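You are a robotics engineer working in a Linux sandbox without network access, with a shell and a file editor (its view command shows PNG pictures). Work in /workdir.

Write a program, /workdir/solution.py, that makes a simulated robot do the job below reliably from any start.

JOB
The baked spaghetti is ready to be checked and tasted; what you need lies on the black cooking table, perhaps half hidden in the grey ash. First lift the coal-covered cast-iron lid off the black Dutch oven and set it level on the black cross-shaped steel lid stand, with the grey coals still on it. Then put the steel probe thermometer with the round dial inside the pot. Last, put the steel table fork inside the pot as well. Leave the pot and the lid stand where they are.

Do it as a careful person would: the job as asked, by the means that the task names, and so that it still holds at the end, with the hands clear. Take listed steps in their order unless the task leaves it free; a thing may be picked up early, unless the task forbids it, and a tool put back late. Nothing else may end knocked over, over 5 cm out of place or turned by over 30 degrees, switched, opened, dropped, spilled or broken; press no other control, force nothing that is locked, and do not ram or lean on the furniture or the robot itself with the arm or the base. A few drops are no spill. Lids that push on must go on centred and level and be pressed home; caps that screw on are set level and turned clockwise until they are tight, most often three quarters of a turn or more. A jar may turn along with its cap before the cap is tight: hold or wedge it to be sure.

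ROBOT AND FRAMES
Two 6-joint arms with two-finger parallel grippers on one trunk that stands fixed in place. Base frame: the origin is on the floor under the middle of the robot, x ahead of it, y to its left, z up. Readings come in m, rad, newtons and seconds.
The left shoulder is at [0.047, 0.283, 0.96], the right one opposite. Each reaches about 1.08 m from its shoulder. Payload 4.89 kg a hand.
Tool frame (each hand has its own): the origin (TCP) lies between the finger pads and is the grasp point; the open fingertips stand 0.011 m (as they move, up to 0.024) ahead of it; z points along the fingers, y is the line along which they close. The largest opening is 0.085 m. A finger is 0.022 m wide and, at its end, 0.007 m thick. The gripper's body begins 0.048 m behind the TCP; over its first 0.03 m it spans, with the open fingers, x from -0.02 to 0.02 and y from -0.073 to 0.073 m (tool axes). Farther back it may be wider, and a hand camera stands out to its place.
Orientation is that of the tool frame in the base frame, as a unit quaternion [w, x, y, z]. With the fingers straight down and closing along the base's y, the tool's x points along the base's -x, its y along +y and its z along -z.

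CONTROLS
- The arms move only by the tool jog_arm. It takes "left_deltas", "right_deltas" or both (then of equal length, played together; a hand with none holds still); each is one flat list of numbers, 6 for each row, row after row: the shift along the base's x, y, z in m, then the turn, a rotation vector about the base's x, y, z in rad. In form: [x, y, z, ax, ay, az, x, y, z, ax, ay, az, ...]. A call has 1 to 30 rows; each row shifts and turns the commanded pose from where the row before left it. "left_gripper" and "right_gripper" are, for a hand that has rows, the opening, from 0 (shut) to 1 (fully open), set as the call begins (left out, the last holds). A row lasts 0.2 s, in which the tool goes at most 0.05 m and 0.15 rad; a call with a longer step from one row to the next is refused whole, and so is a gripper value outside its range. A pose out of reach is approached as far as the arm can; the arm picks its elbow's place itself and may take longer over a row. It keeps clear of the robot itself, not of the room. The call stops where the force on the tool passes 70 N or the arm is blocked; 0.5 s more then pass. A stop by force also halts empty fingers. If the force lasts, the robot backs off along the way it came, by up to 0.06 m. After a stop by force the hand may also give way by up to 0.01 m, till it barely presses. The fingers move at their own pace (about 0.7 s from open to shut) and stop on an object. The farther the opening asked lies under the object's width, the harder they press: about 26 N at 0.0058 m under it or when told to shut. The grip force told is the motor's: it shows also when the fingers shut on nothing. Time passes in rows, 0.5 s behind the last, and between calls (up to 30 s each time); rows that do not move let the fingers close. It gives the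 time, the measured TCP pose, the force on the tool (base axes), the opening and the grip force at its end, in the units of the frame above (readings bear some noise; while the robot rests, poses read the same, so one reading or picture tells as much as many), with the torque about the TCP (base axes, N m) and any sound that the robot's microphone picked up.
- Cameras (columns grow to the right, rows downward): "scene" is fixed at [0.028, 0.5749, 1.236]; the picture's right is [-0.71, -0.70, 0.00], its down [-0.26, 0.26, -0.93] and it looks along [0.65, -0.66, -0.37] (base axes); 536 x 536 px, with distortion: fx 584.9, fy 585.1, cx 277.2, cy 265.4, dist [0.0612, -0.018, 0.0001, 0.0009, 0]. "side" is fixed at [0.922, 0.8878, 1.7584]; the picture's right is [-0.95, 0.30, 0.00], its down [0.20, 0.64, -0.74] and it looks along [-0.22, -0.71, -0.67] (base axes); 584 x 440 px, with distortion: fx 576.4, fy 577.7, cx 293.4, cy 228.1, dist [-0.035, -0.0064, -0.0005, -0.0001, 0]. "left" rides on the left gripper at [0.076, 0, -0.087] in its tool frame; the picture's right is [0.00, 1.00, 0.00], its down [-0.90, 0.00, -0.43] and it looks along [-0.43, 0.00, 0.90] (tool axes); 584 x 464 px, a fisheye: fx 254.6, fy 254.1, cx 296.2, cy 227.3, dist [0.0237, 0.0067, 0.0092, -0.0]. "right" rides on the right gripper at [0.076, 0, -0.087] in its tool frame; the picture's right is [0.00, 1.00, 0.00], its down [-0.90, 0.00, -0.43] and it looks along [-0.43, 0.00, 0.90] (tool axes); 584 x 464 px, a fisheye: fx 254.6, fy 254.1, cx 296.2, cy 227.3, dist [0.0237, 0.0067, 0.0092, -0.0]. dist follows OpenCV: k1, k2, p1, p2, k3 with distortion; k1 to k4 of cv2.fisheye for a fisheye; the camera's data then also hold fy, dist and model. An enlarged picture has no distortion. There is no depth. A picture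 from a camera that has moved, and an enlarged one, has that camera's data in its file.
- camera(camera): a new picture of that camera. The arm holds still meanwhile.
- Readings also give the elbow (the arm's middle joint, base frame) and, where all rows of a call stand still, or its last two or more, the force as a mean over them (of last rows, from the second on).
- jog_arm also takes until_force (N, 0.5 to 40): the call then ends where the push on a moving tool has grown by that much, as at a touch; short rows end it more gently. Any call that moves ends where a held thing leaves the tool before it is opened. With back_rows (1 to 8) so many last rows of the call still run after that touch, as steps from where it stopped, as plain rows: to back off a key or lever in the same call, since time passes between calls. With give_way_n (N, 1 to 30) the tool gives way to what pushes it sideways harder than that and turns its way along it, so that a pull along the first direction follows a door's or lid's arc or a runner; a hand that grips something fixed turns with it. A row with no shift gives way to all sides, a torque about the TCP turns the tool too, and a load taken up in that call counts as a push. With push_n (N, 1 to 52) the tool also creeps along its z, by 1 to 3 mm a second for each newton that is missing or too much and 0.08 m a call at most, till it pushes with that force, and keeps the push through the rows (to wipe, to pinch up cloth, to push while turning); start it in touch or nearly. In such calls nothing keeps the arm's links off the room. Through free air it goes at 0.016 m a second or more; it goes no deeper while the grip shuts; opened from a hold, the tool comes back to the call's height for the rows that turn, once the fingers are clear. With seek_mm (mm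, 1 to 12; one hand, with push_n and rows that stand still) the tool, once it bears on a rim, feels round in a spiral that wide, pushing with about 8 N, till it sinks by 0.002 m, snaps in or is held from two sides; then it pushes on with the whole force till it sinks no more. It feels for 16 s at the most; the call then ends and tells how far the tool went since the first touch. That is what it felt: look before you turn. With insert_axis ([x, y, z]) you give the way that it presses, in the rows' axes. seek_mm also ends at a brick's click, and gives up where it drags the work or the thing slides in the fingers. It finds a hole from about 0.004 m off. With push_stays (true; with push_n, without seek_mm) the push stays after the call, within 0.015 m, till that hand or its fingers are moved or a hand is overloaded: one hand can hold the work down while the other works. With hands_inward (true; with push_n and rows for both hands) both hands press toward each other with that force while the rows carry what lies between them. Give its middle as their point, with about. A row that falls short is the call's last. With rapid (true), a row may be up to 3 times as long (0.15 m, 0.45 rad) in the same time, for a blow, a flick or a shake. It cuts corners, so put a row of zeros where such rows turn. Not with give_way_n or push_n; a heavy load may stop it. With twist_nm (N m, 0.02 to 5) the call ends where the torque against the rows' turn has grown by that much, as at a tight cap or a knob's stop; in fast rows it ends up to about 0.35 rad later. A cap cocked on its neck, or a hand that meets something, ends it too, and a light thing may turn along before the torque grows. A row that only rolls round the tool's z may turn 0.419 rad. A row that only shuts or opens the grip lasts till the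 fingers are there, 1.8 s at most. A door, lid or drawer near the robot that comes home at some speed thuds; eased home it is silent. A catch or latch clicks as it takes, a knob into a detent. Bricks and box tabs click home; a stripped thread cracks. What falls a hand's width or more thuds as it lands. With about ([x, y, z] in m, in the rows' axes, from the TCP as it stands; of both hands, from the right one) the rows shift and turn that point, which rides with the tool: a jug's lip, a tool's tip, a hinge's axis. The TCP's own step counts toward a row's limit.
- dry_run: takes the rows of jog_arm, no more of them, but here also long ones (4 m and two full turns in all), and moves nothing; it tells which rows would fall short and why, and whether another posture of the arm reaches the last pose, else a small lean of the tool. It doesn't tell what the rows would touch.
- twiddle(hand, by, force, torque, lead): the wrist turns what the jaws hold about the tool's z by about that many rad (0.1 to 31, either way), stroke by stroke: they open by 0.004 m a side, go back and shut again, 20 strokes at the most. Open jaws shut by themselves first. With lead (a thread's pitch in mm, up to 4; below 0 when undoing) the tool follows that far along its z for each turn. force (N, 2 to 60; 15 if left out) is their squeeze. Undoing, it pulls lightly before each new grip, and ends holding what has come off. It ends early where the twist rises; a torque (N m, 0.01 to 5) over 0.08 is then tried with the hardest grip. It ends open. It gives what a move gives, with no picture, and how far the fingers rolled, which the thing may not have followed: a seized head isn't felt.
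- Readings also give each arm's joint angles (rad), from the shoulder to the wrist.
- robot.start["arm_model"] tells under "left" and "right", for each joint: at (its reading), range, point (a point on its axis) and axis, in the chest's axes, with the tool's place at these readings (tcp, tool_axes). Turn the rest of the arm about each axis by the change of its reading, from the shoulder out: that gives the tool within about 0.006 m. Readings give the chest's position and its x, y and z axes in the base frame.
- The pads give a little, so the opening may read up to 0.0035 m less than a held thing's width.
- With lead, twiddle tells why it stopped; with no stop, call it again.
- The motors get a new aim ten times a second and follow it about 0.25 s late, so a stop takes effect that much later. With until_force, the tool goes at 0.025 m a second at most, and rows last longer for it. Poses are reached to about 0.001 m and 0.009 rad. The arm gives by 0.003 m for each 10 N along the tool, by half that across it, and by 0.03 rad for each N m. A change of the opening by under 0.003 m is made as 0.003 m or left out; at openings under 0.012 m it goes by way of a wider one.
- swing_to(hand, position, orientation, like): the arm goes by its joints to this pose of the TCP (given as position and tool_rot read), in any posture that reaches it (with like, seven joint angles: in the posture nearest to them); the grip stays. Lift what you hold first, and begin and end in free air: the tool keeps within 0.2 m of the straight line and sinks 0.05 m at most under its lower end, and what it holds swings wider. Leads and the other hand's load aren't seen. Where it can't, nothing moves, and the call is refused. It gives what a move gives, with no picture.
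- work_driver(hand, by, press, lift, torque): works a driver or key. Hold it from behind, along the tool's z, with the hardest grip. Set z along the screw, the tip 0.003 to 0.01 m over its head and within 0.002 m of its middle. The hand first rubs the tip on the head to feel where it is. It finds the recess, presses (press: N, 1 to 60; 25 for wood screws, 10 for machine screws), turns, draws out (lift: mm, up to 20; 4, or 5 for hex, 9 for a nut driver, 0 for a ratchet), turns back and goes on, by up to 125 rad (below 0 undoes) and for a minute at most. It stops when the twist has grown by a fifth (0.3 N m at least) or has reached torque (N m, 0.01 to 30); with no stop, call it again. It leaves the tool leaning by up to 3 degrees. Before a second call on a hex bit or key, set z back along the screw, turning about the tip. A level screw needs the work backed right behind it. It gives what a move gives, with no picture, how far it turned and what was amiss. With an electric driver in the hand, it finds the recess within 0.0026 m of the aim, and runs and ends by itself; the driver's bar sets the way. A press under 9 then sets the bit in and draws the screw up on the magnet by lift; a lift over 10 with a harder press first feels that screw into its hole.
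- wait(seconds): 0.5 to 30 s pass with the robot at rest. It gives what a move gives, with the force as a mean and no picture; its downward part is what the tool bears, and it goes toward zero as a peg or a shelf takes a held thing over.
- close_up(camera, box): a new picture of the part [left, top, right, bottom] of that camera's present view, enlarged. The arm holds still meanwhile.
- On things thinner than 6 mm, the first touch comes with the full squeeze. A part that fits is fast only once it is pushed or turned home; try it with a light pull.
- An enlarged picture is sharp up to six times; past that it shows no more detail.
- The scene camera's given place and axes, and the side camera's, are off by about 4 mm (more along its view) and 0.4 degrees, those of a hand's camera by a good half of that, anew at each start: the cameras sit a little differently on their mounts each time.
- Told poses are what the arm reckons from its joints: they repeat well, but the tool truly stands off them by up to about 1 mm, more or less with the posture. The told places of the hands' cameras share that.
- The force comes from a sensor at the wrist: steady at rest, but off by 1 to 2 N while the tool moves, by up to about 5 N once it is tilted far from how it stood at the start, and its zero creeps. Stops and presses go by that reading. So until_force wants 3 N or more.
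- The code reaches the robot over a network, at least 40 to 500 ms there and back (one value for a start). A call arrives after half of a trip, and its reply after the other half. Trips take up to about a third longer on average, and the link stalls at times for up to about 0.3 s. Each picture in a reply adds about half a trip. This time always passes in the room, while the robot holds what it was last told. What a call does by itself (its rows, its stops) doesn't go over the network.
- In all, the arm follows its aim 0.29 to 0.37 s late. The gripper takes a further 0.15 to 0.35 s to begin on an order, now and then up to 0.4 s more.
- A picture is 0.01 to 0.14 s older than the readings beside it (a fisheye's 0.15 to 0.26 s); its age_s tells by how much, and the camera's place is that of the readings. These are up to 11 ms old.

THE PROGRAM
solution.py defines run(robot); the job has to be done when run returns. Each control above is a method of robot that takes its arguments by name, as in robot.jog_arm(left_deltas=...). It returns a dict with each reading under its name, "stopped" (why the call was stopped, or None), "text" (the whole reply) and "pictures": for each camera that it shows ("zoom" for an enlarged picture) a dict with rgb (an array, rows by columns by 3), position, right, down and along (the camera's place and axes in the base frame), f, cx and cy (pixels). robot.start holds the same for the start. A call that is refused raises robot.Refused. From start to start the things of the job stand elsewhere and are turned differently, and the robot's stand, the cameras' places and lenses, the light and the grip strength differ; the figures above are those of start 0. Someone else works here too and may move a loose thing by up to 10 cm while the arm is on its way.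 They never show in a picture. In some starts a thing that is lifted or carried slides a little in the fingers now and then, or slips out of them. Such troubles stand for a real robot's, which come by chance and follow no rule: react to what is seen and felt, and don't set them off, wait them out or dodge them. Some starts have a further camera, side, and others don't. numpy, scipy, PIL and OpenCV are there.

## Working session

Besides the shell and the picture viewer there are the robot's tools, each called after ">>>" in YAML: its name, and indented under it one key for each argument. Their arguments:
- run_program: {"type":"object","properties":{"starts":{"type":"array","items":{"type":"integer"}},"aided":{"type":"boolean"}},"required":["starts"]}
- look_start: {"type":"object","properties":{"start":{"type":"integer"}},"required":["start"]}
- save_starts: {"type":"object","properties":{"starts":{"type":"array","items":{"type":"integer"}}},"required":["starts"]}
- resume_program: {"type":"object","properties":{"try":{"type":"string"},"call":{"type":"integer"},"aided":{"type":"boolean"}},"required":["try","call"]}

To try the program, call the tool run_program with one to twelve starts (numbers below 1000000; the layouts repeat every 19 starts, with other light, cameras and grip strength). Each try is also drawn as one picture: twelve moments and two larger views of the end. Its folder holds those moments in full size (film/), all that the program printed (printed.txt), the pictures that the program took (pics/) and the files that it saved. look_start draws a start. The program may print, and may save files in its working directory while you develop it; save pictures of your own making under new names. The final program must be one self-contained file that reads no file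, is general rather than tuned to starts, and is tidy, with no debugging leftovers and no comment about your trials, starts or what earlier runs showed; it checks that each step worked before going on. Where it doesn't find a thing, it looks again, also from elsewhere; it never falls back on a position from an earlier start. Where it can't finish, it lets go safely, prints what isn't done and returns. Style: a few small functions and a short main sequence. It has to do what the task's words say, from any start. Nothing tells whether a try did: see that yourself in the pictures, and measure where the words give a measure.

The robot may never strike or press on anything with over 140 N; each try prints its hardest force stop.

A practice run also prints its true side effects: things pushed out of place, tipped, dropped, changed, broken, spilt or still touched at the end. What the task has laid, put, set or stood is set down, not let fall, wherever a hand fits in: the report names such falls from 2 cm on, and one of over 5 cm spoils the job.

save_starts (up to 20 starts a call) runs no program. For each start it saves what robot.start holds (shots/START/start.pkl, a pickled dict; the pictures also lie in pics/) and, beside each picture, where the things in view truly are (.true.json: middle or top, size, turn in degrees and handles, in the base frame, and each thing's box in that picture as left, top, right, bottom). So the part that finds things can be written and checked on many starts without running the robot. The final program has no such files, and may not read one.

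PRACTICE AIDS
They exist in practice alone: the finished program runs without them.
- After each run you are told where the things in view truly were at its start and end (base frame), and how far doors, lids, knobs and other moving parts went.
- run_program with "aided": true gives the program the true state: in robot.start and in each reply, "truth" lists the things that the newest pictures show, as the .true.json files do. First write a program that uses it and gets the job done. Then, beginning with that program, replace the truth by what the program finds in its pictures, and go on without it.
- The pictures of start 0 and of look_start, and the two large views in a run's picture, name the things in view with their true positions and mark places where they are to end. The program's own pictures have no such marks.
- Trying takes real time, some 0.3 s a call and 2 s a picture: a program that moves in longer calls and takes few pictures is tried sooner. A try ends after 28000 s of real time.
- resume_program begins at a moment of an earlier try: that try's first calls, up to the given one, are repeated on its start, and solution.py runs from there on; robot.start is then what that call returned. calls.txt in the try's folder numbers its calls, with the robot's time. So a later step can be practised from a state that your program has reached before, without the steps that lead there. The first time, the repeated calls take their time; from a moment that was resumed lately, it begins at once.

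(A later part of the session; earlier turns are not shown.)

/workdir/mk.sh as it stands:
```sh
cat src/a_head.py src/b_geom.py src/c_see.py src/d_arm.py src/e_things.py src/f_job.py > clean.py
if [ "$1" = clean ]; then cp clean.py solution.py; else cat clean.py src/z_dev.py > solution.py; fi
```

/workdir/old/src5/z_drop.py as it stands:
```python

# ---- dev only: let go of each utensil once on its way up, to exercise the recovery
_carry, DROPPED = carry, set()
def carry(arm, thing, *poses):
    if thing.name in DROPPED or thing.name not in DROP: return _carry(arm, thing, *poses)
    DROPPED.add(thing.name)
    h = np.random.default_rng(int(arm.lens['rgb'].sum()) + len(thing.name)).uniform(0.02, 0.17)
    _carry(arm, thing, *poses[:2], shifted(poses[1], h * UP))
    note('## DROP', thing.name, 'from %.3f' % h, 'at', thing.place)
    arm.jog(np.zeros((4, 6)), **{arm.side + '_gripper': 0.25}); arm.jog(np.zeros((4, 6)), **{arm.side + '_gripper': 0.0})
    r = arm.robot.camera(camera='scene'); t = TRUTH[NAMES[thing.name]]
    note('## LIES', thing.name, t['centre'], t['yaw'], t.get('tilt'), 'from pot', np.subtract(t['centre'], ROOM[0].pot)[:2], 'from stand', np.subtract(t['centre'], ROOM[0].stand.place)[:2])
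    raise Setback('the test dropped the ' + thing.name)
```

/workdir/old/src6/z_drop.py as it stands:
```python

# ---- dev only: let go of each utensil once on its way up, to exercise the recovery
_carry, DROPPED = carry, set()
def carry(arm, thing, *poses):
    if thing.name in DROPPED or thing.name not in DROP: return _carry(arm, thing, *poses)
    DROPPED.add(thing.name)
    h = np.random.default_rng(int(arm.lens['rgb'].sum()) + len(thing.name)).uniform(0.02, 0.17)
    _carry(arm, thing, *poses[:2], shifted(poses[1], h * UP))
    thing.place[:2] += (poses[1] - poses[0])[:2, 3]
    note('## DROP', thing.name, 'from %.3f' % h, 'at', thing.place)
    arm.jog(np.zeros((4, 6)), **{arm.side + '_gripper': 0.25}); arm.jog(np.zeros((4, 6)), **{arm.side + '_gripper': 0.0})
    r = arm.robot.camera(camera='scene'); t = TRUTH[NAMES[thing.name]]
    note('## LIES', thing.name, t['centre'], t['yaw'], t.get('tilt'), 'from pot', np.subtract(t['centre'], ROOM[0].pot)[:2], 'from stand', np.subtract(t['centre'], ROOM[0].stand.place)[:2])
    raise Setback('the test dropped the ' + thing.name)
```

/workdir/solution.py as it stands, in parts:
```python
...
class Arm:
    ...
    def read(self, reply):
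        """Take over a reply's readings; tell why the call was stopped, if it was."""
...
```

```bash
cd /workdir && cat src/z_dev.py src/z_drop.py; ls runs/054_start222; awk '/DROP/{p=1} p' runs/054_start222/trace.txt | cut -c1-220 | head -60
```

```text
# ================================================================ development wrapper
import pickle, time as _time
np.set_printoptions(precision=3, suppress=True, linewidth=220)
LOG, TRACE, TRUTH = [], open('trace.txt', 'w'), {}
NAMES = {'lid': 'dutch oven lid', 'lid stand': 'lid stand top', 'thermometer': 'probe thermometer', 'fork': 'fork'}
TAG = ['start']
def note(*a): print(*a, file=TRACE, flush=True)
class Spy:
    def __init__(self, robot): self._r = robot; self.start = robot.start; self.Refused = robot.Refused; self.take(robot.start)
    def take(self, reply):
        for t in reply.get('truth') or []:
            old = TRUTH.get(t['name'])
            if old and t['name'] in NAMES.values() and not TAG[0].startswith('carry'):
                d = np.subtract(t.get('centre', t.get('top')), old.get('centre', old.get('top')))
                if np.linalg.norm(d) > 0.004: note('   MOVED', t['name'], d, 'to', t.get('centre'), 'yaw', t['yaw'], 'tilt', t.get('tilt'))
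            TRUTH[t['name']] = t
    def __getattr__(self, name):
        def call(**kw):
            try: reply = getattr(self._r, name)(**kw)
            except self.Refused as e: note('REFUSED', name, str(e)[:150]); raise
            self.take(reply)
            side = kw.get('hand') or kw.get('camera') or ('left' if 'left_deltas' in kw else 'right')
            if name == 'close_up':
                c = dict(reply['pictures']['zoom']); c['rgb'] = cv2.imencode('.png', c['rgb'])[1]; c['side'] = side
                arm = ROOM[0].arms[side == 'right']; c['shift'] = arm.pose[:3, :3] @ arm.lens_shift; c['pose'] = arm.pose
                LOG.append((TAG[0], c, list(TRUTH.values())))
            elif name not in ('wait', 'camera'):
                note('%5.1f' % reply['time_s'], name[:5], side[0], np.array(reply[side + '_position']), 'f', np.array(reply[side + '_force']).round(1), 'g', reply[side + '_finger_gap'], (reply['stopped'] or '')[-90:], *[l[:150] for l in reply['text'].split('\n') if 'out of reach' in l or 'sound' in l or 'heard' in l])
                L = [t for t in reply.get('truth') or [] if t['name'] == 'dutch oven lid']
                if L and name == 'jog_arm':
                    R = Rotation.from_quat(np.roll(reply[side + '_tool_rot'], -1)).as_matrix()
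                    b = (np.array(L[0]['handles'][0]) - reply[side + '_position']) @ R * 1000
                    if np.linalg.norm(b) < 60: note('   BAR', b.round(1), 'tilt', L[0].get('tilt'), 'tq', reply[side + '_wrist_torque'])
            return reply
        return call
def told(thing):
    t = TRUTH.get(NAMES[thing.name])
    if not t: return None
    if thing.name == 'lid': return np.array(t['handles'][0]), t['yaw'] * DEG
    if thing.name == 'lid stand': return np.array([*t['top'][:2], 0.7]), (t['yaw'] + 45) * DEG
    return np.array([*t['centre'][:2], 0.7]), t['yaw'] * DEG
def report(what, thing):
    t = told(thing); period = np.pi / 2 if thing.name == 'lid stand' else 2 * np.pi
    note('##', what, thing.name, thing.place, '%.0f' % (thing.heading / DEG), 'ERR %s %.1f' % (((thing.place - t[0]) * 1000).round(1), ((thing.heading - t[1] + period / 2) % period - period / 2) / DEG) if t else '')
def wrap_fn(name, before=None, after=None):
    inner = globals()[name]
    def outer(*a, **k):
        if before: before(*a)
        r = inner(*a, **k)
        if after: after(r, *a)
        return r
    globals()[name] = outer
def tag(t): TAG[0] = t
wrap_fn('find', lambda room, thing: tag('find ' + thing.name), lambda r, room, thing: report('found', thing))
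wrap_fn('look_again', lambda room, arm, thing, *a: tag('near ' + thing.name), lambda r, room, arm, thing, *a: (report('again', thing), tag('carry')))
wrap_fn('fit', after=lambda r, views, outline, *a: None if len(a) > 1 and np.array_equal(a[1], [.004, .004, 0]) else note('   fit', len(views), outline.__name__[:-8], ' | '.join('%.2f %s %.0f' % (f.score, f.place, f.heading / DEG) for f in r[:3])))
wrap_fn('in_best_view', after=lambda r, v, o, f: len(v) > 1 and note('      single', o.__name__[:-8], '%.2f -> %.2f' % (f.score, r.score), f.place))
wrap_fn('plan_lid', after=lambda r, *a: note('## plan lid', r[0].side, np.degrees(r[1:])))
wrap_fn('plan_thing', after=lambda r, room, thing, *a: note('## plan', thing.name, r[0].arm.side, np.degrees(r[0].grip), (r[0].way[1] - r[0].way[0])[:2, 3], r[1].place - room.pot, '%.0f' % (r[1].heading / DEG)))
wrap_fn('shows_in_pot', after=lambda r, room, thing, b: (note('## fell in', r), report('fell', thing)))
ROOM = []
_Room, _run = Room, run
def Room(robot):
    ROOM.append(_Room(robot)); return ROOM[0]
def run(robot):
    t = _time.process_time()
    try: _run(Spy(robot))
    finally:
        note('cpu %.0f' % (_time.process_time() - t))
        pickle.dump(LOG, open('log.pkl', 'wb'))


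# ---- dev only: let go of each utensil once on its way, to exercise the recovery
_carry, COUNT, DROPPED = carry, {}, set()
def carry(arm, thing, pose, **options):
    COUNT[thing.name] = COUNT.get(thing.name, 0) + 1
    g = np.random.default_rng(int(arm.lens['rgb'].sum()) + len(thing.name))
    leg, share = divmod(g.uniform(*WHEN), 1)
    if thing.name in DROPPED or thing.name not in DROP or COUNT[thing.name] != leg: return _carry(arm, thing, pose, **options)
    DROPPED.add(thing.name)
    _carry(arm, thing, between(arm.aim, pose, [share])[0], **options)
    note('## DROP', thing.name, 'leg', leg, 'share %.2f' % share, 'tcp from pot', arm.pose[:3, 3] - ROOM[0].pot)
    arm.jog(np.zeros((4, 6)), **{arm.side + '_gripper': 0.25}); arm.jog(np.zeros((4, 6)), **{arm.side + '_gripper': 0.0})
    r = arm.robot.camera(camera='scene'); t = TRUTH[NAMES[thing.name]]
    note('## LIES', thing.name, t['centre'], t['yaw'], t.get('tilt'), 'from pot', np.subtract(t['centre'], ROOM[0].pot)[:2], 'from stand', np.subtract(t['centre'], ROOM[0].stand.place)[:2])
    raise Slip('the test dropped the ' + thing.name)
calls.txt
film
film.png
log.pkl
pics
printed.txt
solution.py
trace.txt
## DROP thermometer leg 5.0 share 0.32 tcp from pot [ 0.055 -0.045  0.22 ]
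205.0 jog_a r [ 0.712 -0.357  0.92 ] f [ 1.2 -0.2  0.6] g 0.0211 
207.2 jog_a r [ 0.712 -0.357  0.92 ] f [1.  0.  0.7] g 0.0 
## LIES thermometer [0.656, -0.362, 0.801] -158.0 51 from pot [-0.002 -0.05 ] from stand [-0.062 -0.573]
210.2 jog_a r [ 0.712 -0.357  0.92 ] f [ 0.9 -0.2  0.8] g 0.03 
212.3 jog_a r [ 0.712 -0.356  0.98 ] f [ 1.  -0.1 -0.4] g 0.03 
214.9 swing r [ 0.599 -0.322  1.06 ] f [ 2.1 -0.7 -0.2] g 0.03 
## fell in True
## fell thermometer [ 0.66  -0.358  0.788] -156 ERR [ 4.  4. 88.] 2.2
## plan fork left [0. 0.] [0.   0.15] [0.017 0.03  0.095] 0
## plan thermometer right [  0. -90.] [0. 0.] [ 0.    -0.06   0.095] -156
219.3 swing r [ 0.698 -0.341  1.084] f [ 0.9 -0.1 -0.1] g 0.03 
222.3 jog_a r [ 0.698 -0.341  1.084] f [ 0.7 -0.2  0. ] g 0.0499 
223.7 jog_a r [ 0.698 -0.341  1.084] f [ 0.6 -0.1 -0.2] g 0.0499 
231.5 jog_a r [ 0.698 -0.34   0.924] f [1.5 0.1 0.6] g 0.0499 
234.6 jog_a r [ 0.707 -0.337  0.874] f [ 1.1 -0.2  1. ] g 0.0499 
240.6 jog_a r [ 0.711 -0.335  0.846] f [ 1.4 -0.1  0.4] g 0.0499 
243.6 jog_a r [ 0.711 -0.335  0.846] f [ 0.8 -0.1  0.7] g 0.0097 
245.0 jog_a r [ 0.712 -0.335  0.852] f [ 1.5 -0.1 -0.2] g 0.0097 
246.3 jog_a r [ 0.712 -0.335  0.852] f [ 1.3 -0.1 -0.5] g 0.0097 
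249.7 jog_a r [ 0.712 -0.335  0.943] f [ 1.3  0.  -0.7] g 0.0097 
251.3 jog_a r [ 0.71  -0.349  0.944] f [ 1.5 -0.1 -0.5] g 0.0097 
257.1 jog_a r [ 0.709 -0.348  0.873] f [1.3 0.  0.7] g 0.0097 
263.6 jog_a r [ 0.71  -0.348  0.846] f [1.2 0.3 2.2] g 0.0097  as was asked; the commanded pose now lies on the row's line, as far along as the tool got
266.4 jog_a r [ 0.71  -0.348  0.846] f [ 0.9 -0.3  0. ] g 0.0304 
270.8 jog_a r [ 0.71  -0.348  1.046] f [ 0.7  0.1 -0.9] g 0.0304 
273.7 jog_a r [ 0.71  -0.348  1.046] f [ 0.8  0.2 -0.6] g 0.0 
277.1 jog_a r [ 0.71  -0.348  1.046] f [ 0.8  0.2 -0.7] g 0.0846 
279.5 swing r [ 0.599 -0.322  1.061] f [ 2.4 -0.1 -0.5] g 0.0846 
## plan fork left [0. 0.] [0.   0.15] [0.017 0.03  0.095] 0
283.3 swing r [ 0.42 -0.5   1.22] f [ 0.8  0.3 -0.2] g 0.0846 
285.1 swing l [0.479 0.255 0.957] f [-0.2  0.   0.5] g 0.085 
288.5 jog_a l [0.479 0.255 0.957] f [-0.6  0.1  0.7] g 0.0402 
292.2 jog_a l [0.479 0.255 0.797] f [-0.3  0.   0.9] g 0.0402 
   fit 1 haft 0.91 [0.558 0.258 0.7  ] 2
## again fork [0.558 0.258 0.7  ] 2 ERR [-2.  3.  0.] 2.3
295.1 jog_a l [0.476 0.255 0.797] f [-0.4  0.   0.4] g 0.0402 
296.5 jog_a l [0.476 0.255 0.797] f [-0.3 -0.1  0.3] g 0.0402 
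299.6 jog_a l [0.476 0.255 0.747] f [-0.3  0.8  0.6] g 0.0402 
305.6 jog_a l [0.476 0.255 0.717] f [-0.2  0.4  0.4] g 0.0402 
308.6 jog_a l [0.476 0.255 0.717] f [-0.3  0.6  0.7] g 0.0117 
309.9 jog_a l [0.476 0.255 0.723] f [-0.4 -0.1 -0.1] g 0.0117 
314.5 jog_a l [0.476 0.405 0.723] f [-0.5  0.1  0.1] g 0.0117 
319.9 jog_a l [0.479 0.405 0.903] f [-0.5  0.1 -0.6] g 0.0117 
326.6 jog_a l [0.515 0.188 0.902] f [-0.2  0.4  0.2] g 0.0117 
333.4 jog_a l [ 0.578 -0.189  0.902] f [-0.6  0.3  0.1] g 0.0117 
338.4 jog_a l [ 0.593 -0.281  0.903] f [-0.6  0.4  0.3] g 0.0117 
344.1 jog_a l [ 0.593 -0.281  0.833] f [0.  0.2 0.2] g 0.0117 
349.2 jog_a l [ 0.594 -0.282  0.817] f [-0.3 -0.7  2.1] g 0.0117  as was asked; the commanded pose now lies on the row's line, as far along as the tool got
352.1 jog_a l [ 0.594 -0.282  0.817] f [-0.4 -0.8  2.3] g 0.0304 
355.7 jog_a l [ 0.592 -0.28   0.999] f [-0.7 -0.3  0.3] g 0.0304  left hand out of reach, approached as far as the arm can: row 14 (row 14: joint 3 at its end (1 is at the shoulder); short by 0.01 m and 0.0 rad)
358.5 jog_a l [ 0.592 -0.28   0.999] f [-0.9 -0.4  0.7] g 0.0 
361.8 jog_a l [ 0.592 -0.28   0.999] f [-0.9 -0.2  0.5] g 0.085 
364.6 swing l [0.42 0.5  1.22] f [-0.2 -0.3  1.2] g 0.085 
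cpu 10
```

```bash
cd /workdir && sh mk.sh clean && awk 'length>120' solution.py | wc -l && wc -l solution.py && python3 -m pyflakes solution.py 2>&1 | head; python3 -c "import ast;ast.parse(open('solution.py').read())"; grep -nE "open\(|pickle|truth|trace|DROP" solution.py; md5sum solution.py
```

```text
0
1029 solution.py
python3.13: No module named pyflakes
ff2c70722bdc801ec36b020867c86ffe  solution.py
```

>>> run_program:
  starts: [230,231,232,233,234,235,236,237,238,239,240,241]

```text
start 230: the program ran to its end; ended at 309 s after 121 calls; force stops 0; side effects: none; picture: runs/055_start230/film.png
truly, at the start (base frame, m): dutch oven lid middle [0.831, -0.273, 0.863], turned 180.0 degrees; lid stand top top [0.87, 0.21, 0.737], turned -135.0 degrees; probe thermometer middle [0.67, -0.021, 0.714], turned -90.0 degrees; dutch oven middle [0.832, -0.271, 0.777], turned 180.0 degrees; fork middle [0.71, 0.255, 0.71], turned 0.0 degrees; ashed coal middle [0.704, -0.256, 0.856], turned -61.0 degrees; ashed coal middle [0.719, -0.203, 0.858], turned 155.0 degrees; ashed coal middle [0.709, -0.311, 0.862], turned 76.0 degrees; ashed coal middle [0.76, -0.269, 0.861], turned -77.0 degrees; ashed coal middle [0.762, -0.169, 0.86], turned -105.0 degrees; ashed coal middle [0.743, -0.363, 0.86], turned -3.0 degrees; ashed coal middle [0.794, -0.23, 0.858], turned -93.0 degrees; ashed coal middle [0.786, -0.326, 0.861], turned 34.0 degrees; ashed coal middle [0.816, -0.181, 0.859], turned -139.0 degrees; ashed coal middle [0.8, -0.395, 0.857], turned -118.0 degrees; ashed coal middle [0.861, -0.214, 0.86], turned 65.0 degrees
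truly, at the end (base frame, m): dutch oven lid middle [0.858, 0.209, 0.761], turned 116.0 degrees; lid stand top top [0.87, 0.21, 0.737], turned -135.0 degrees; probe thermometer middle [0.8, -0.328, 0.804], turned -16.0 degrees; dutch oven middle [0.832, -0.271, 0.777], turned 180.0 degrees; fork middle [0.852, -0.247, 0.805], turned -31.0 degrees
truly, parts that move: thermometer needle turns from -83 (shut) to 186 (open) degrees: -0.6 at the start, -0.6 to 27 on the way, 27 at the end; wire bail turns from 0 (shut) to 90 (open) degrees: -0 at the start, -0 to -0 on the way, -0 at the end
Done: lid on its stand
Done: thermometer in the pot
Done: fork in the pot

start 231: the program ran to its end; ended at 322 s after 122 calls; force stops 0; side effects: none; picture: runs/055_start231/film.png
truly, at the start (base frame, m): dutch oven lid middle [0.736, -0.304, 0.865], turned 94.0 degrees; lid stand top top [0.72, 0.11, 0.737], turned -135.0 degrees; probe thermometer middle [0.52, -0.121, 0.714], turned -90.0 degrees; dutch oven middle [0.737, -0.305, 0.777], turned 94.0 degrees; fork middle [0.56, 0.155, 0.71], turned 0.0 degrees; ashed coal middle [0.612, -0.283, 0.858], turned 155.0 degrees; ashed coal middle [0.64, -0.224, 0.861], turned -89.0 degrees; ashed coal middle [0.606, -0.336, 0.858], turned -103.0 degrees; ashed coal middle [0.68, -0.264, 0.863], turned -51.0 degrees; ashed coal middle [0.654, -0.343, 0.862], turned -73.0 degrees; ashed coal middle [0.689, -0.185, 0.863], turned -9.0 degrees; wire bail middle [0.641, -0.31, 0.835], turned to -0.0 degrees (shut 0.0, open 90.0); ashed coal middle [0.735, -0.233, 0.863], turned -162.0 degrees; ashed coal middle [0.651, -0.399, 0.858], turned 166.0 degrees; ashed coal middle [0.704, -0.352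, 0.86], turned 41.0 degrees; ashed coal middle [0.743, -0.176, 0.858], turned -147.0 degrees
truly, at the end (base frame, m): dutch oven lid middle [0.705, 0.113, 0.761], turned -156.0 degrees; lid stand top top [0.72, 0.11, 0.737], turned -135.0 degrees; probe thermometer middle [0.738, -0.364, 0.807], turned -165.0 degrees; dutch oven middle [0.737, -0.305, 0.777], turned 94.0 degrees; fork middle [0.756, -0.274, 0.804], turned 0.0 degrees
truly, parts that move: wire bail turns from 0 (shut) to 90 (open) degrees: -0 at the start, -0 to -0 on the way, -0 at the end; thermometer needle turns from -83 (shut) to 186 (open) degrees: -0.6 at the start, -0.6 to -0.6 on the way, -0.6 at the end
Done: lid on its stand
Done: thermometer in the pot
Done: fork in the pot

start 232: the program ran to its end; ended at 322 s after 121 calls; force stops 0; side effects: none; picture: runs/055_start232/film.png
truly, at the start (base frame, m): dutch oven lid middle [0.886, -0.323, 0.865], turned 93.0 degrees; lid stand top top [0.87, 0.16, 0.737], turned -135.0 degrees; probe thermometer middle [0.67, -0.071, 0.714], turned -90.0 degrees; dutch oven middle [0.887, -0.324, 0.777], turned 93.0 degrees; fork middle [0.71, 0.205, 0.71], turned 0.0 degrees; ashed coal middle [0.755, -0.353, 0.858], turned -104.0 degrees; ashed coal middle [0.762, -0.301, 0.858], turned 157.0 degrees; ashed coal middle [0.804, -0.361, 0.862], turned -72.0 degrees; ashed coal middle [0.799, -0.416, 0.857], turned 164.0 degrees; ashed coal middle [0.792, -0.241, 0.861], turned -90.0 degrees; wire bail middle [0.792, -0.327, 0.835], turned to -0.0 degrees (shut 0.0, open 90.0); ashed coal middle [0.831, -0.282, 0.863], turned -53.0 degrees; ashed coal middle [0.854, -0.371, 0.86], turned 40.0 degrees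; ashed coal middle [0.848, -0.446, 0.861], turned -162.0 degrees; ashed coal middle [0.841, -0.204, 0.863], turned -10.0 degrees; ashed coal middle [0.886, -0.252, 0.863], turned -163.0 degrees
truly, at the end (base frame, m): dutch oven lid middle [0.86, 0.159, 0.761], turned 119.0 degrees; lid stand top top [0.87, 0.16, 0.737], turned -135.0 degrees; probe thermometer middle [0.919, -0.269, 0.805], turned -48.0 degrees; dutch oven middle [0.887, -0.324, 0.777], turned 93.0 degrees; fork middle [0.9, -0.357, 0.806], turned -13.0 degrees
truly, parts that move: wire bail turns from 0 (shut) to 90 (open) degrees: -0 at the start, -0 to -0 on the way, -0 at the end; thermometer needle turns from -83 (shut) to 186 (open) degrees: -0.6 at the start, -0.6 to 27.1 on the way, 27.1 at the end
Done: lid on its stand
Done: thermometer in the pot
Done: fork in the pot

start 233: the program ran to its end; ended at 326 s after 120 calls; force stops 0; side effects: none; picture: runs/055_start233/film.png
truly, at the start (base frame, m): dutch oven lid middle [0.748, -0.274, 0.863], turned 2.0 degrees; lid stand top top [0.82, 0.21, 0.737], turned -135.0 degrees; probe thermometer middle [0.62, -0.021, 0.714], turned -90.0 degrees; dutch oven middle [0.747, -0.275, 0.777], turned 2.0 degrees; fork middle [0.66, 0.255, 0.71], turned 0.0 degrees; ashed coal middle [0.626, -0.233, 0.86], turned 107.0 degrees; ashed coal middle [0.656, -0.183, 0.857], turned 73.0 degrees; ashed coal middle [0.62, -0.292, 0.857], turned 30.0 degrees; ashed coal middle [0.671, -0.283, 0.86], turned -163.0 degrees; ashed coal middle [0.712, -0.19, 0.861], turned -165.0 degrees; ashed coal middle [0.701, -0.24, 0.858], turned -52.0 degrees; ashed coal middle [0.632, -0.342, 0.862], turned 93.0 degrees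; ashed coal middle [0.721, -0.144, 0.857], turned 165.0 degrees; ashed coal middle [0.72, -0.333, 0.86], turned -112.0 degrees; wire bail middle [0.746, -0.18, 0.835], turned to -0.0 degrees (shut 0.0, open 90.0); ashed coal middle [0.673, -0.375, 0.856], turned -18.0 degrees
truly, at the end (base frame, m): dutch oven lid middle [0.806, 0.208, 0.761], turned 2.0 degrees; lid stand top top [0.82, 0.21, 0.737], turned -135.0 degrees; probe thermometer middle [0.747, -0.318, 0.804], turned -165.0 degrees; dutch oven middle [0.747, -0.275, 0.777], turned 2.0 degrees; fork middle [0.768, -0.245, 0.804], turned -1.0 degrees
truly, parts that move: wire bail turns from 0 (shut) to 90 (open) degrees: -0 at the start, -0 to -0 on the way, -0 at the end; thermometer needle turns from -83 (shut) to 186 (open) degrees: -0.6 at the start, -0.6 to -0.6 on the way, -0.6 at the end
Done: lid on its stand
Done: thermometer in the pot
Done: fork in the pot

start 234: the program ran to its end; ended at 302 s after 120 calls; force stops 0; side effects: none; picture: runs/055_start234/film.png
truly, at the start (base frame, m): dutch oven lid middle [0.82, -0.371, 0.863], turned -180.0 degrees; lid stand top top [0.87, 0.16, 0.737], turned -135.0 degrees; probe thermometer middle [0.67, -0.071, 0.714], turned -90.0 degrees; dutch oven middle [0.821, -0.369, 0.777], turned -180.0 degrees; fork middle [0.71, 0.205, 0.71], turned 0.0 degrees; ashed coal middle [0.708, -0.301, 0.858], turned 155.0 degrees; ashed coal middle [0.693, -0.355, 0.856], turned -61.0 degrees; ashed coal middle [0.751, -0.267, 0.86], turned -105.0 degrees; ashed coal middle [0.698, -0.41, 0.862], turned 77.0 degrees; ashed coal middle [0.749, -0.367, 0.861], turned -76.0 degrees; ashed coal middle [0.783, -0.329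, 0.858], turned -92.0 degrees; ashed coal middle [0.805, -0.279, 0.859], turned -139.0 degrees; ashed coal middle [0.733, -0.461, 0.86], turned -3.0 degrees; ashed coal middle [0.776, -0.424, 0.861], turned 35.0 degrees
truly, at the end (base frame, m): dutch oven lid middle [0.857, 0.163, 0.761], turned 121.0 degrees; lid stand top top [0.87, 0.16, 0.737], turned -135.0 degrees; probe thermometer middle [0.85, -0.313, 0.808], turned -49.0 degrees; dutch oven middle [0.821, -0.369, 0.777], turned -180.0 degrees; fork middle [0.829, -0.402, 0.805], turned -16.0 degrees
truly, parts that move: thermometer needle turns from -83 (shut) to 186 (open) degrees: -0.6 at the start, -0.6 to 27.1 on the way, 27.1 at the end; wire bail turns from 0 (shut) to 90 (open) degrees: -0 at the start, -0 to -0 on the way, -0 at the end
Done: lid on its stand
Done: thermometer in the pot
Done: fork in the pot

start 235: the program ran to its end; ended at 368 s after 146 calls; force stops 0; side effects: none; picture: runs/055_start235/film.png
truly, at the start (base frame, m): dutch oven lid middle [0.756, -0.357, 0.863], turned -92.0 degrees; lid stand top top [0.82, 0.16, 0.737], turned -135.0 degrees; probe thermometer middle [0.62, -0.071, 0.714], turned -90.0 degrees; dutch oven middle [0.755, -0.356, 0.777], turned -92.0 degrees; fork middle [0.66, 0.205, 0.71], turned 0.0 degrees; ashed coal middle [0.632, -0.327, 0.858], turned 58.0 degrees; ashed coal middle [0.65, -0.424, 0.86], turned -17.0 degrees; ashed coal middle [0.664, -0.37, 0.859], turned -51.0 degrees; ashed coal middle [0.66, -0.276, 0.856], turned -112.0 degrees; ashed coal middle [0.699, -0.325, 0.86], turned 154.0 degrees; ashed coal middle [0.713, -0.393, 0.858], turned -4.0 degrees; ashed coal middle [0.684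, -0.467, 0.858], turned -117.0 degrees; ashed coal middle [0.695, -0.238, 0.862], turned 0.0 degrees; ashed coal middle [0.751, -0.428, 0.861], turned 12.0 degrees; ashed coal middle [0.752, -0.28, 0.86], turned 103.0 degrees; ashed coal middle [0.737, -0.484, 0.856], turned 27.0 degrees
truly, at the end (base frame, m): dutch oven lid middle [0.81, 0.163, 0.761], turned -63.0 degrees; lid stand top top [0.82, 0.16, 0.737], turned -135.0 degrees; probe thermometer middle [0.748, -0.42, 0.8], turned -172.0 degrees; dutch oven middle [0.755, -0.356, 0.777], turned -92.0 degrees; fork middle [0.784, -0.339, 0.807], turned -16.0 degrees
truly, parts that move: thermometer needle turns from -83 (shut) to 186 (open) degrees: -0.6 at the start, -0.6 to -0.6 on the way, -0.6 at the end; wire bail turns from 0 (shut) to 90 (open) degrees: -0 at the start, -0 to -0 on the way, -0 at the end
Trying again, as the right arm was stopped on its way.
Done: lid on its stand
Done: thermometer in the pot
Done: fork in the pot

start 236: the program ran to its end; ended at 310 s after 119 calls; force stops 0; side effects: none; picture: runs/055_start236/film.png
truly, at the start (base frame, m): dutch oven lid middle [0.888, -0.44, 0.863], turned -10.0 degrees; lid stand top top [0.93, -0.059, 0.737], turned -38.0 degrees; probe thermometer middle [0.72, -0.171, 0.714], turned -90.0 degrees; dutch oven middle [0.887, -0.441, 0.777], turned -10.0 degrees; fork middle [0.76, 0.105, 0.71], turned 0.0 degrees; ashed coal middle [0.761, -0.483, 0.862], turned 82.0 degrees; ashed coal middle [0.76, -0.432, 0.857], turned 18.0 degrees; ashed coal middle [0.777, -0.375, 0.86], turned 95.0 degrees; ashed coal middle [0.795, -0.524, 0.856], turned -30.0 degrees; ashed coal middle [0.811, -0.433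, 0.86], turned -175.0 degrees; ashed coal middle [0.849, -0.492, 0.86], turned -124.0 degrees; ashed coal middle [0.817, -0.332, 0.857], turned 61.0 degrees; ashed coal middle [0.841, -0.559, 0.858], turned 140.0 degrees; ashed coal middle [0.85, -0.397, 0.858], turned -63.0 degrees
truly, at the end (base frame, m): dutch oven lid middle [0.917, -0.053, 0.761], turned 6.0 degrees; lid stand top top [0.93, -0.059, 0.737], turned -37.0 degrees; probe thermometer middle [0.889, -0.497, 0.805], turned -158.0 degrees; dutch oven middle [0.887, -0.441, 0.777], turned -10.0 degrees; fork middle [0.904, -0.409, 0.805], turned 1.0 degrees
truly, parts that move: wire bail turns from 0 (shut) to 90 (open) degrees: -0 at the start, -0 to -0 on the way, -0 at the end; thermometer needle turns from -83 (shut) to 186 (open) degrees: -0.6 at the start, -0.6 to -0.6 on the way, -0.6 at the end
Done: lid on its stand
Done: thermometer in the pot
Done: fork in the pot

start 237: the program ran to its end; ended at 354 s after 121 calls; force stops 0; side effects: none; picture: runs/055_start237/film.png
truly, at the start (base frame, m): dutch oven lid middle [0.934, -0.405, 0.863], turned -89.0 degrees; lid stand top top [0.92, 0.06, 0.737], turned -135.0 degrees; probe thermometer middle [0.72, -0.171, 0.714], turned -90.0 degrees; dutch oven middle [0.934, -0.404, 0.777], turned -89.0 degrees; fork middle [0.76, 0.105, 0.71], turned 0.0 degrees
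truly, at the end (base frame, m): dutch oven lid middle [0.911, 0.064, 0.761], turned -59.0 degrees; lid stand top top [0.92, 0.06, 0.737], turned -135.0 degrees; probe thermometer middle [0.932, -0.456, 0.8], turned -159.0 degrees; dutch oven middle [0.934, -0.404, 0.777], turned -89.0 degrees; fork middle [0.953, -0.376, 0.806], turned 0.0 degrees
truly, parts that move: thermometer needle turns from -83 (shut) to 186 (open) degrees: -0.6 at the start, -0.6 to -0.6 on the way, -0.6 at the end; wire bail turns from 0 (shut) to 90 (open) degrees: -0 at the start, -0 to -0 on the way, -0 at the end
Done: lid on its stand
Done: thermometer in the pot
Done: fork in the pot

start 238: the program ran to its end; ended at 328 s after 121 calls; force stops 0; side effects: none; picture: runs/055_start238/film.png
truly, at the start (base frame, m): dutch oven lid middle [0.939, -0.088, 0.868], turned -90.0 degrees; lid stand top top [0.92, 0.26, 0.737], turned -135.0 degrees; probe thermometer middle [0.72, 0.029, 0.714], turned -90.0 degrees; dutch oven middle [0.937, -0.087, 0.777], turned -90.0 degrees; fork middle [0.76, 0.305, 0.71], turned 0.0 degrees; ashed coal middle [0.807, -0.058, 0.859], turned 61.0 degrees; ashed coal middle [0.837, -0.159, 0.862], turned -14.0 degrees; ashed coal middle [0.848, -0.103, 0.861], turned -50.0 degrees; ashed coal middle [0.84, -0.01, 0.858], turned -110.0 degrees; ashed coal middle [0.87, -0.201, 0.861], turned -115.0 degrees; ashed coal middle [0.88, -0.058, 0.863], turned 155.0 degrees; ashed coal middle [0.874, 0.03, 0.865], turned 2.0 degrees; ashed coal middle [0.897, -0.125, 0.862], turned -3.0 degrees
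truly, at the end (base frame, m): dutch oven lid middle [0.913, 0.263, 0.761], turned -90.0 degrees; lid stand top top [0.92, 0.26, 0.737], turned -135.0 degrees; probe thermometer middle [0.892, -0.171, 0.801], turned 158.0 degrees; dutch oven middle [0.937, -0.087, 0.777], turned -90.0 degrees; fork middle [0.959, -0.059, 0.806], turned 0.0 degrees
truly, parts that move: thermometer needle turns from -83 (shut) to 186 (open) degrees: -0.6 at the start, -0.6 to -0.6 on the way, -0.6 at the end; wire bail turns from 0 (shut) to 90 (open) degrees: -0 at the start, -0 to -0 on the way, -0 at the end
Done: lid on its stand
Done: thermometer in the pot
Done: fork in the pot

start 239: the program ran to its end; ended at 317 s after 123 calls; force stops 0; side effects: none; picture: runs/055_start239/film.png
truly, at the start (base frame, m): dutch oven lid middle [0.756, -0.323, 0.863], turned -3.0 degrees; lid stand top top [0.77, 0.16, 0.737], turned -135.0 degrees; probe thermometer middle [0.57, -0.071, 0.714], turned -90.0 degrees; dutch oven middle [0.755, -0.324, 0.777], turned -3.0 degrees; fork middle [0.61, 0.205, 0.71], turned 0.0 degrees; ashed coal middle [0.638, -0.272, 0.86], turned 102.0 degrees; ashed coal middle [0.627, -0.331, 0.857], turned 26.0 degrees; ashed coal middle [0.635, -0.382, 0.862], turned 89.0 degrees; ashed coal middle [0.678, -0.326, 0.86], turned -168.0 degrees; ashed coal middle [0.672, -0.225, 0.857], turned 69.0 degrees; ashed coal middle [0.712, -0.285, 0.858], turned -56.0 degrees; ashed coal middle [0.727, -0.236, 0.861], turned -170.0 degrees; ashed coal middle [0.673, -0.418, 0.856], turned -23.0 degrees; ashed coal middle [0.723, -0.38, 0.86], turned -117.0 degrees; ashed coal middle [0.74, -0.191, 0.857], turned 160.0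 degrees; ashed coal middle [0.724, -0.447, 0.858], turned 147.0 degrees
truly, at the end (base frame, m): dutch oven lid middle [0.755, 0.164, 0.761], turned 27.0 degrees; lid stand top top [0.77, 0.16, 0.737], turned -135.0 degrees; probe thermometer middle [0.754, -0.373, 0.804], turned -162.0 degrees; dutch oven middle [0.755, -0.324, 0.777], turned -3.0 degrees; fork middle [0.777, -0.294, 0.804], turned 0.0 degrees
truly, parts that move: wire bail turns from 0 (shut) to 90 (open) degrees: -0 at the start, -0 to -0 on the way, -0 at the end; thermometer needle turns from -83 (shut) to 186 (open) degrees: -0.6 at the start, -0.6 to -0.6 on the way, -0.6 at the end
Done: lid on its stand
Done: thermometer in the pot
Done: fork in the pot

start 240: the program ran to its end; ended at 356 s after 120 calls; force stops 0; side effects: none; picture: runs/055_start240/film.png
truly, at the start (base frame, m): dutch oven lid middle [0.794, -0.364, 0.863], turned 89.0 degrees; lid stand top top [0.87, 0.16, 0.737], turned -135.0 degrees; probe thermometer middle [0.67, -0.071, 0.714], turned -90.0 degrees; dutch oven middle [0.796, -0.365, 0.777], turned 89.0 degrees; fork middle [0.71, 0.205, 0.71], turned 0.0 degrees; ashed coal middle [0.673, -0.332, 0.857], turned 151.0 degrees; ashed coal middle [0.705, -0.275, 0.86], turned -94.0 degrees; ashed coal middle [0.663, -0.384, 0.857], turned -108.0 degrees; ashed coal middle [0.742, -0.319, 0.861], turned -56.0 degrees; ashed coal middle [0.758, -0.242, 0.862], turned -14.0 degrees; ashed coal middle [0.709, -0.396, 0.861], turned -78.0 degrees; wire bail middle [0.701, -0.361, 0.835], turned to -0.0 degrees (shut 0.0, open 90.0); ashed coal middle [0.699, -0.451, 0.857], turned 160.0 degrees; ashed coal middle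 [0.799, -0.293, 0.861], turned -168.0 degrees; ashed coal middle [0.758, -0.409, 0.858], turned 35.0 degrees; ashed coal middle [0.813, -0.238, 0.856], turned -152.0 degrees
truly, at the end (base frame, m): dutch oven lid middle [0.861, 0.164, 0.761], turned 119.0 degrees; lid stand top top [0.87, 0.16, 0.737], turned -135.0 degrees; probe thermometer middle [0.827, -0.309, 0.805], turned -50.0 degrees; dutch oven middle [0.796, -0.365, 0.777], turned 89.0 degrees; fork middle [0.81, -0.393, 0.806], turned -15.0 degrees
truly, parts that move: wire bail turns from 0 (shut) to 90 (open) degrees: -0 at the start, -0 to -0 on the way, -0 at the end; thermometer needle turns from -83 (shut) to 186 (open) degrees: -0.6 at the start, -0.6 to 26.8 on the way, 26.8 at the end
Done: lid on its stand
Done: thermometer in the pot
Done: fork in the pot

start 241: the program ran to its end; ended at 303 s after 123 calls; force stops 0; side effects: none; picture: runs/055_start241/film.png
truly, at the start (base frame, m): dutch oven lid middle [0.658, -0.312, 0.863], turned -88.0 degrees; lid stand top top [0.72, 0.21, 0.737], turned -135.0 degrees; probe thermometer middle [0.52, -0.021, 0.714], turned -90.0 degrees; dutch oven middle [0.657, -0.311, 0.777], turned -88.0 degrees; fork middle [0.56, 0.255, 0.71], turned 0.0 degrees; ashed coal middle [0.59, -0.197, 0.862], turned 3.0 degrees; ashed coal middle [0.557, -0.238, 0.856], turned -108.0 degrees; ashed coal middle [0.532, -0.29, 0.858], turned 62.0 degrees; ashed coal middle [0.599, -0.284, 0.86], turned 158.0 degrees; ashed coal middle [0.64, -0.185, 0.857], turned -60.0 degrees; ashed coal middle [0.649, -0.235, 0.86], turned 107.0 degrees; ashed coal middle [0.567, -0.33, 0.859], turned -47.0 degrees; ashed coal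 middle [0.618, -0.35, 0.858], turned -1.0 degrees; ashed coal middle [0.699, -0.19, 0.86], turned 17.0 degrees; ashed coal middle [0.557, -0.385, 0.86], turned -13.0 degrees; ashed coal middle [0.692, -0.266, 0.858], turned -142.0 degrees
truly, at the end (base frame, m): dutch oven lid middle [0.704, 0.216, 0.761], turned -148.0 degrees; lid stand top top [0.72, 0.21, 0.737], turned -135.0 degrees; probe thermometer middle [0.657, -0.363, 0.8], turned -158.0 degrees; dutch oven middle [0.657, -0.311, 0.777], turned -88.0 degrees; fork middle [0.676, -0.284, 0.806], turned 0.0 degrees
truly, parts that move: thermometer needle turns from -83 (shut) to 186 (open) degrees: -0.6 at the start, -0.6 to -0.6 on the way, -0.6 at the end; wire bail turns from 0 (shut) to 90 (open) degrees: -0 at the start, -0 to -0 on the way, -0 at the end
Done: lid on its stand
Done: thermometer in the pot
Done: fork in the pot
```

View /workdir/runs/055_start235/film.png

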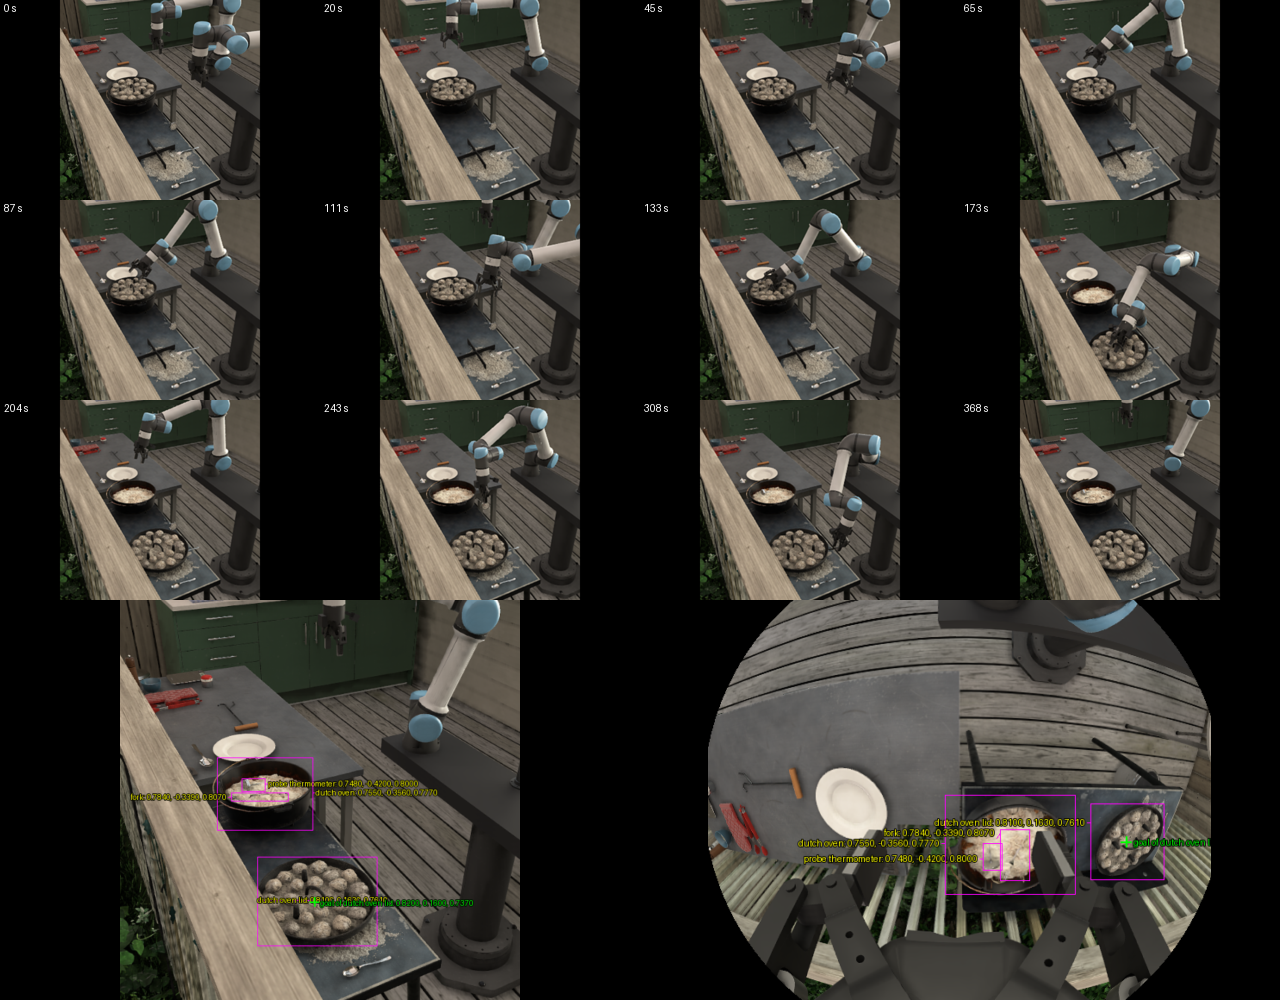

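```bash
cd /workdir && ls runs/055_start235/film; python3 -c "
from PIL import Image
print(Image.open('runs/055_start235/film.png').size)"; grep -n -i "stop" runs/055_start235/calls.txt | cut -c1-250 | head -20
```

```text
00_0s.png
01_20s.png
02_45s.png
03_65s.png
04_87s.png
05_111s.png
06_133s.png
07_173s.png
08_204s.png
09_243s.png
10_308s.png
11_368s.png
(1280, 1000)
```

```bash
cd /workdir && cat > ends.py <<'E'
import sys,glob
from PIL import Image, ImageDraw
run=sys.argv[1]
ds=sorted(glob.glob(f'runs/{run}_start*'))
W=Image.new('RGB',(4*400,3*400))
for i,d in enumerate(ds):
    f=sorted(glob.glob(d+'/film/*.png'))[-1]
    im=Image.open(f).convert('RGB'); im.thumbnail((400,400)); ImageDraw.Draw(im).text((4,4),d[-3:],fill='yellow')
    W.paste(im,(i%4*400,i//4*400))
W.save(f'ends_{run}.png')
E
python3 ends.py 055
```

```text
(no output)
```

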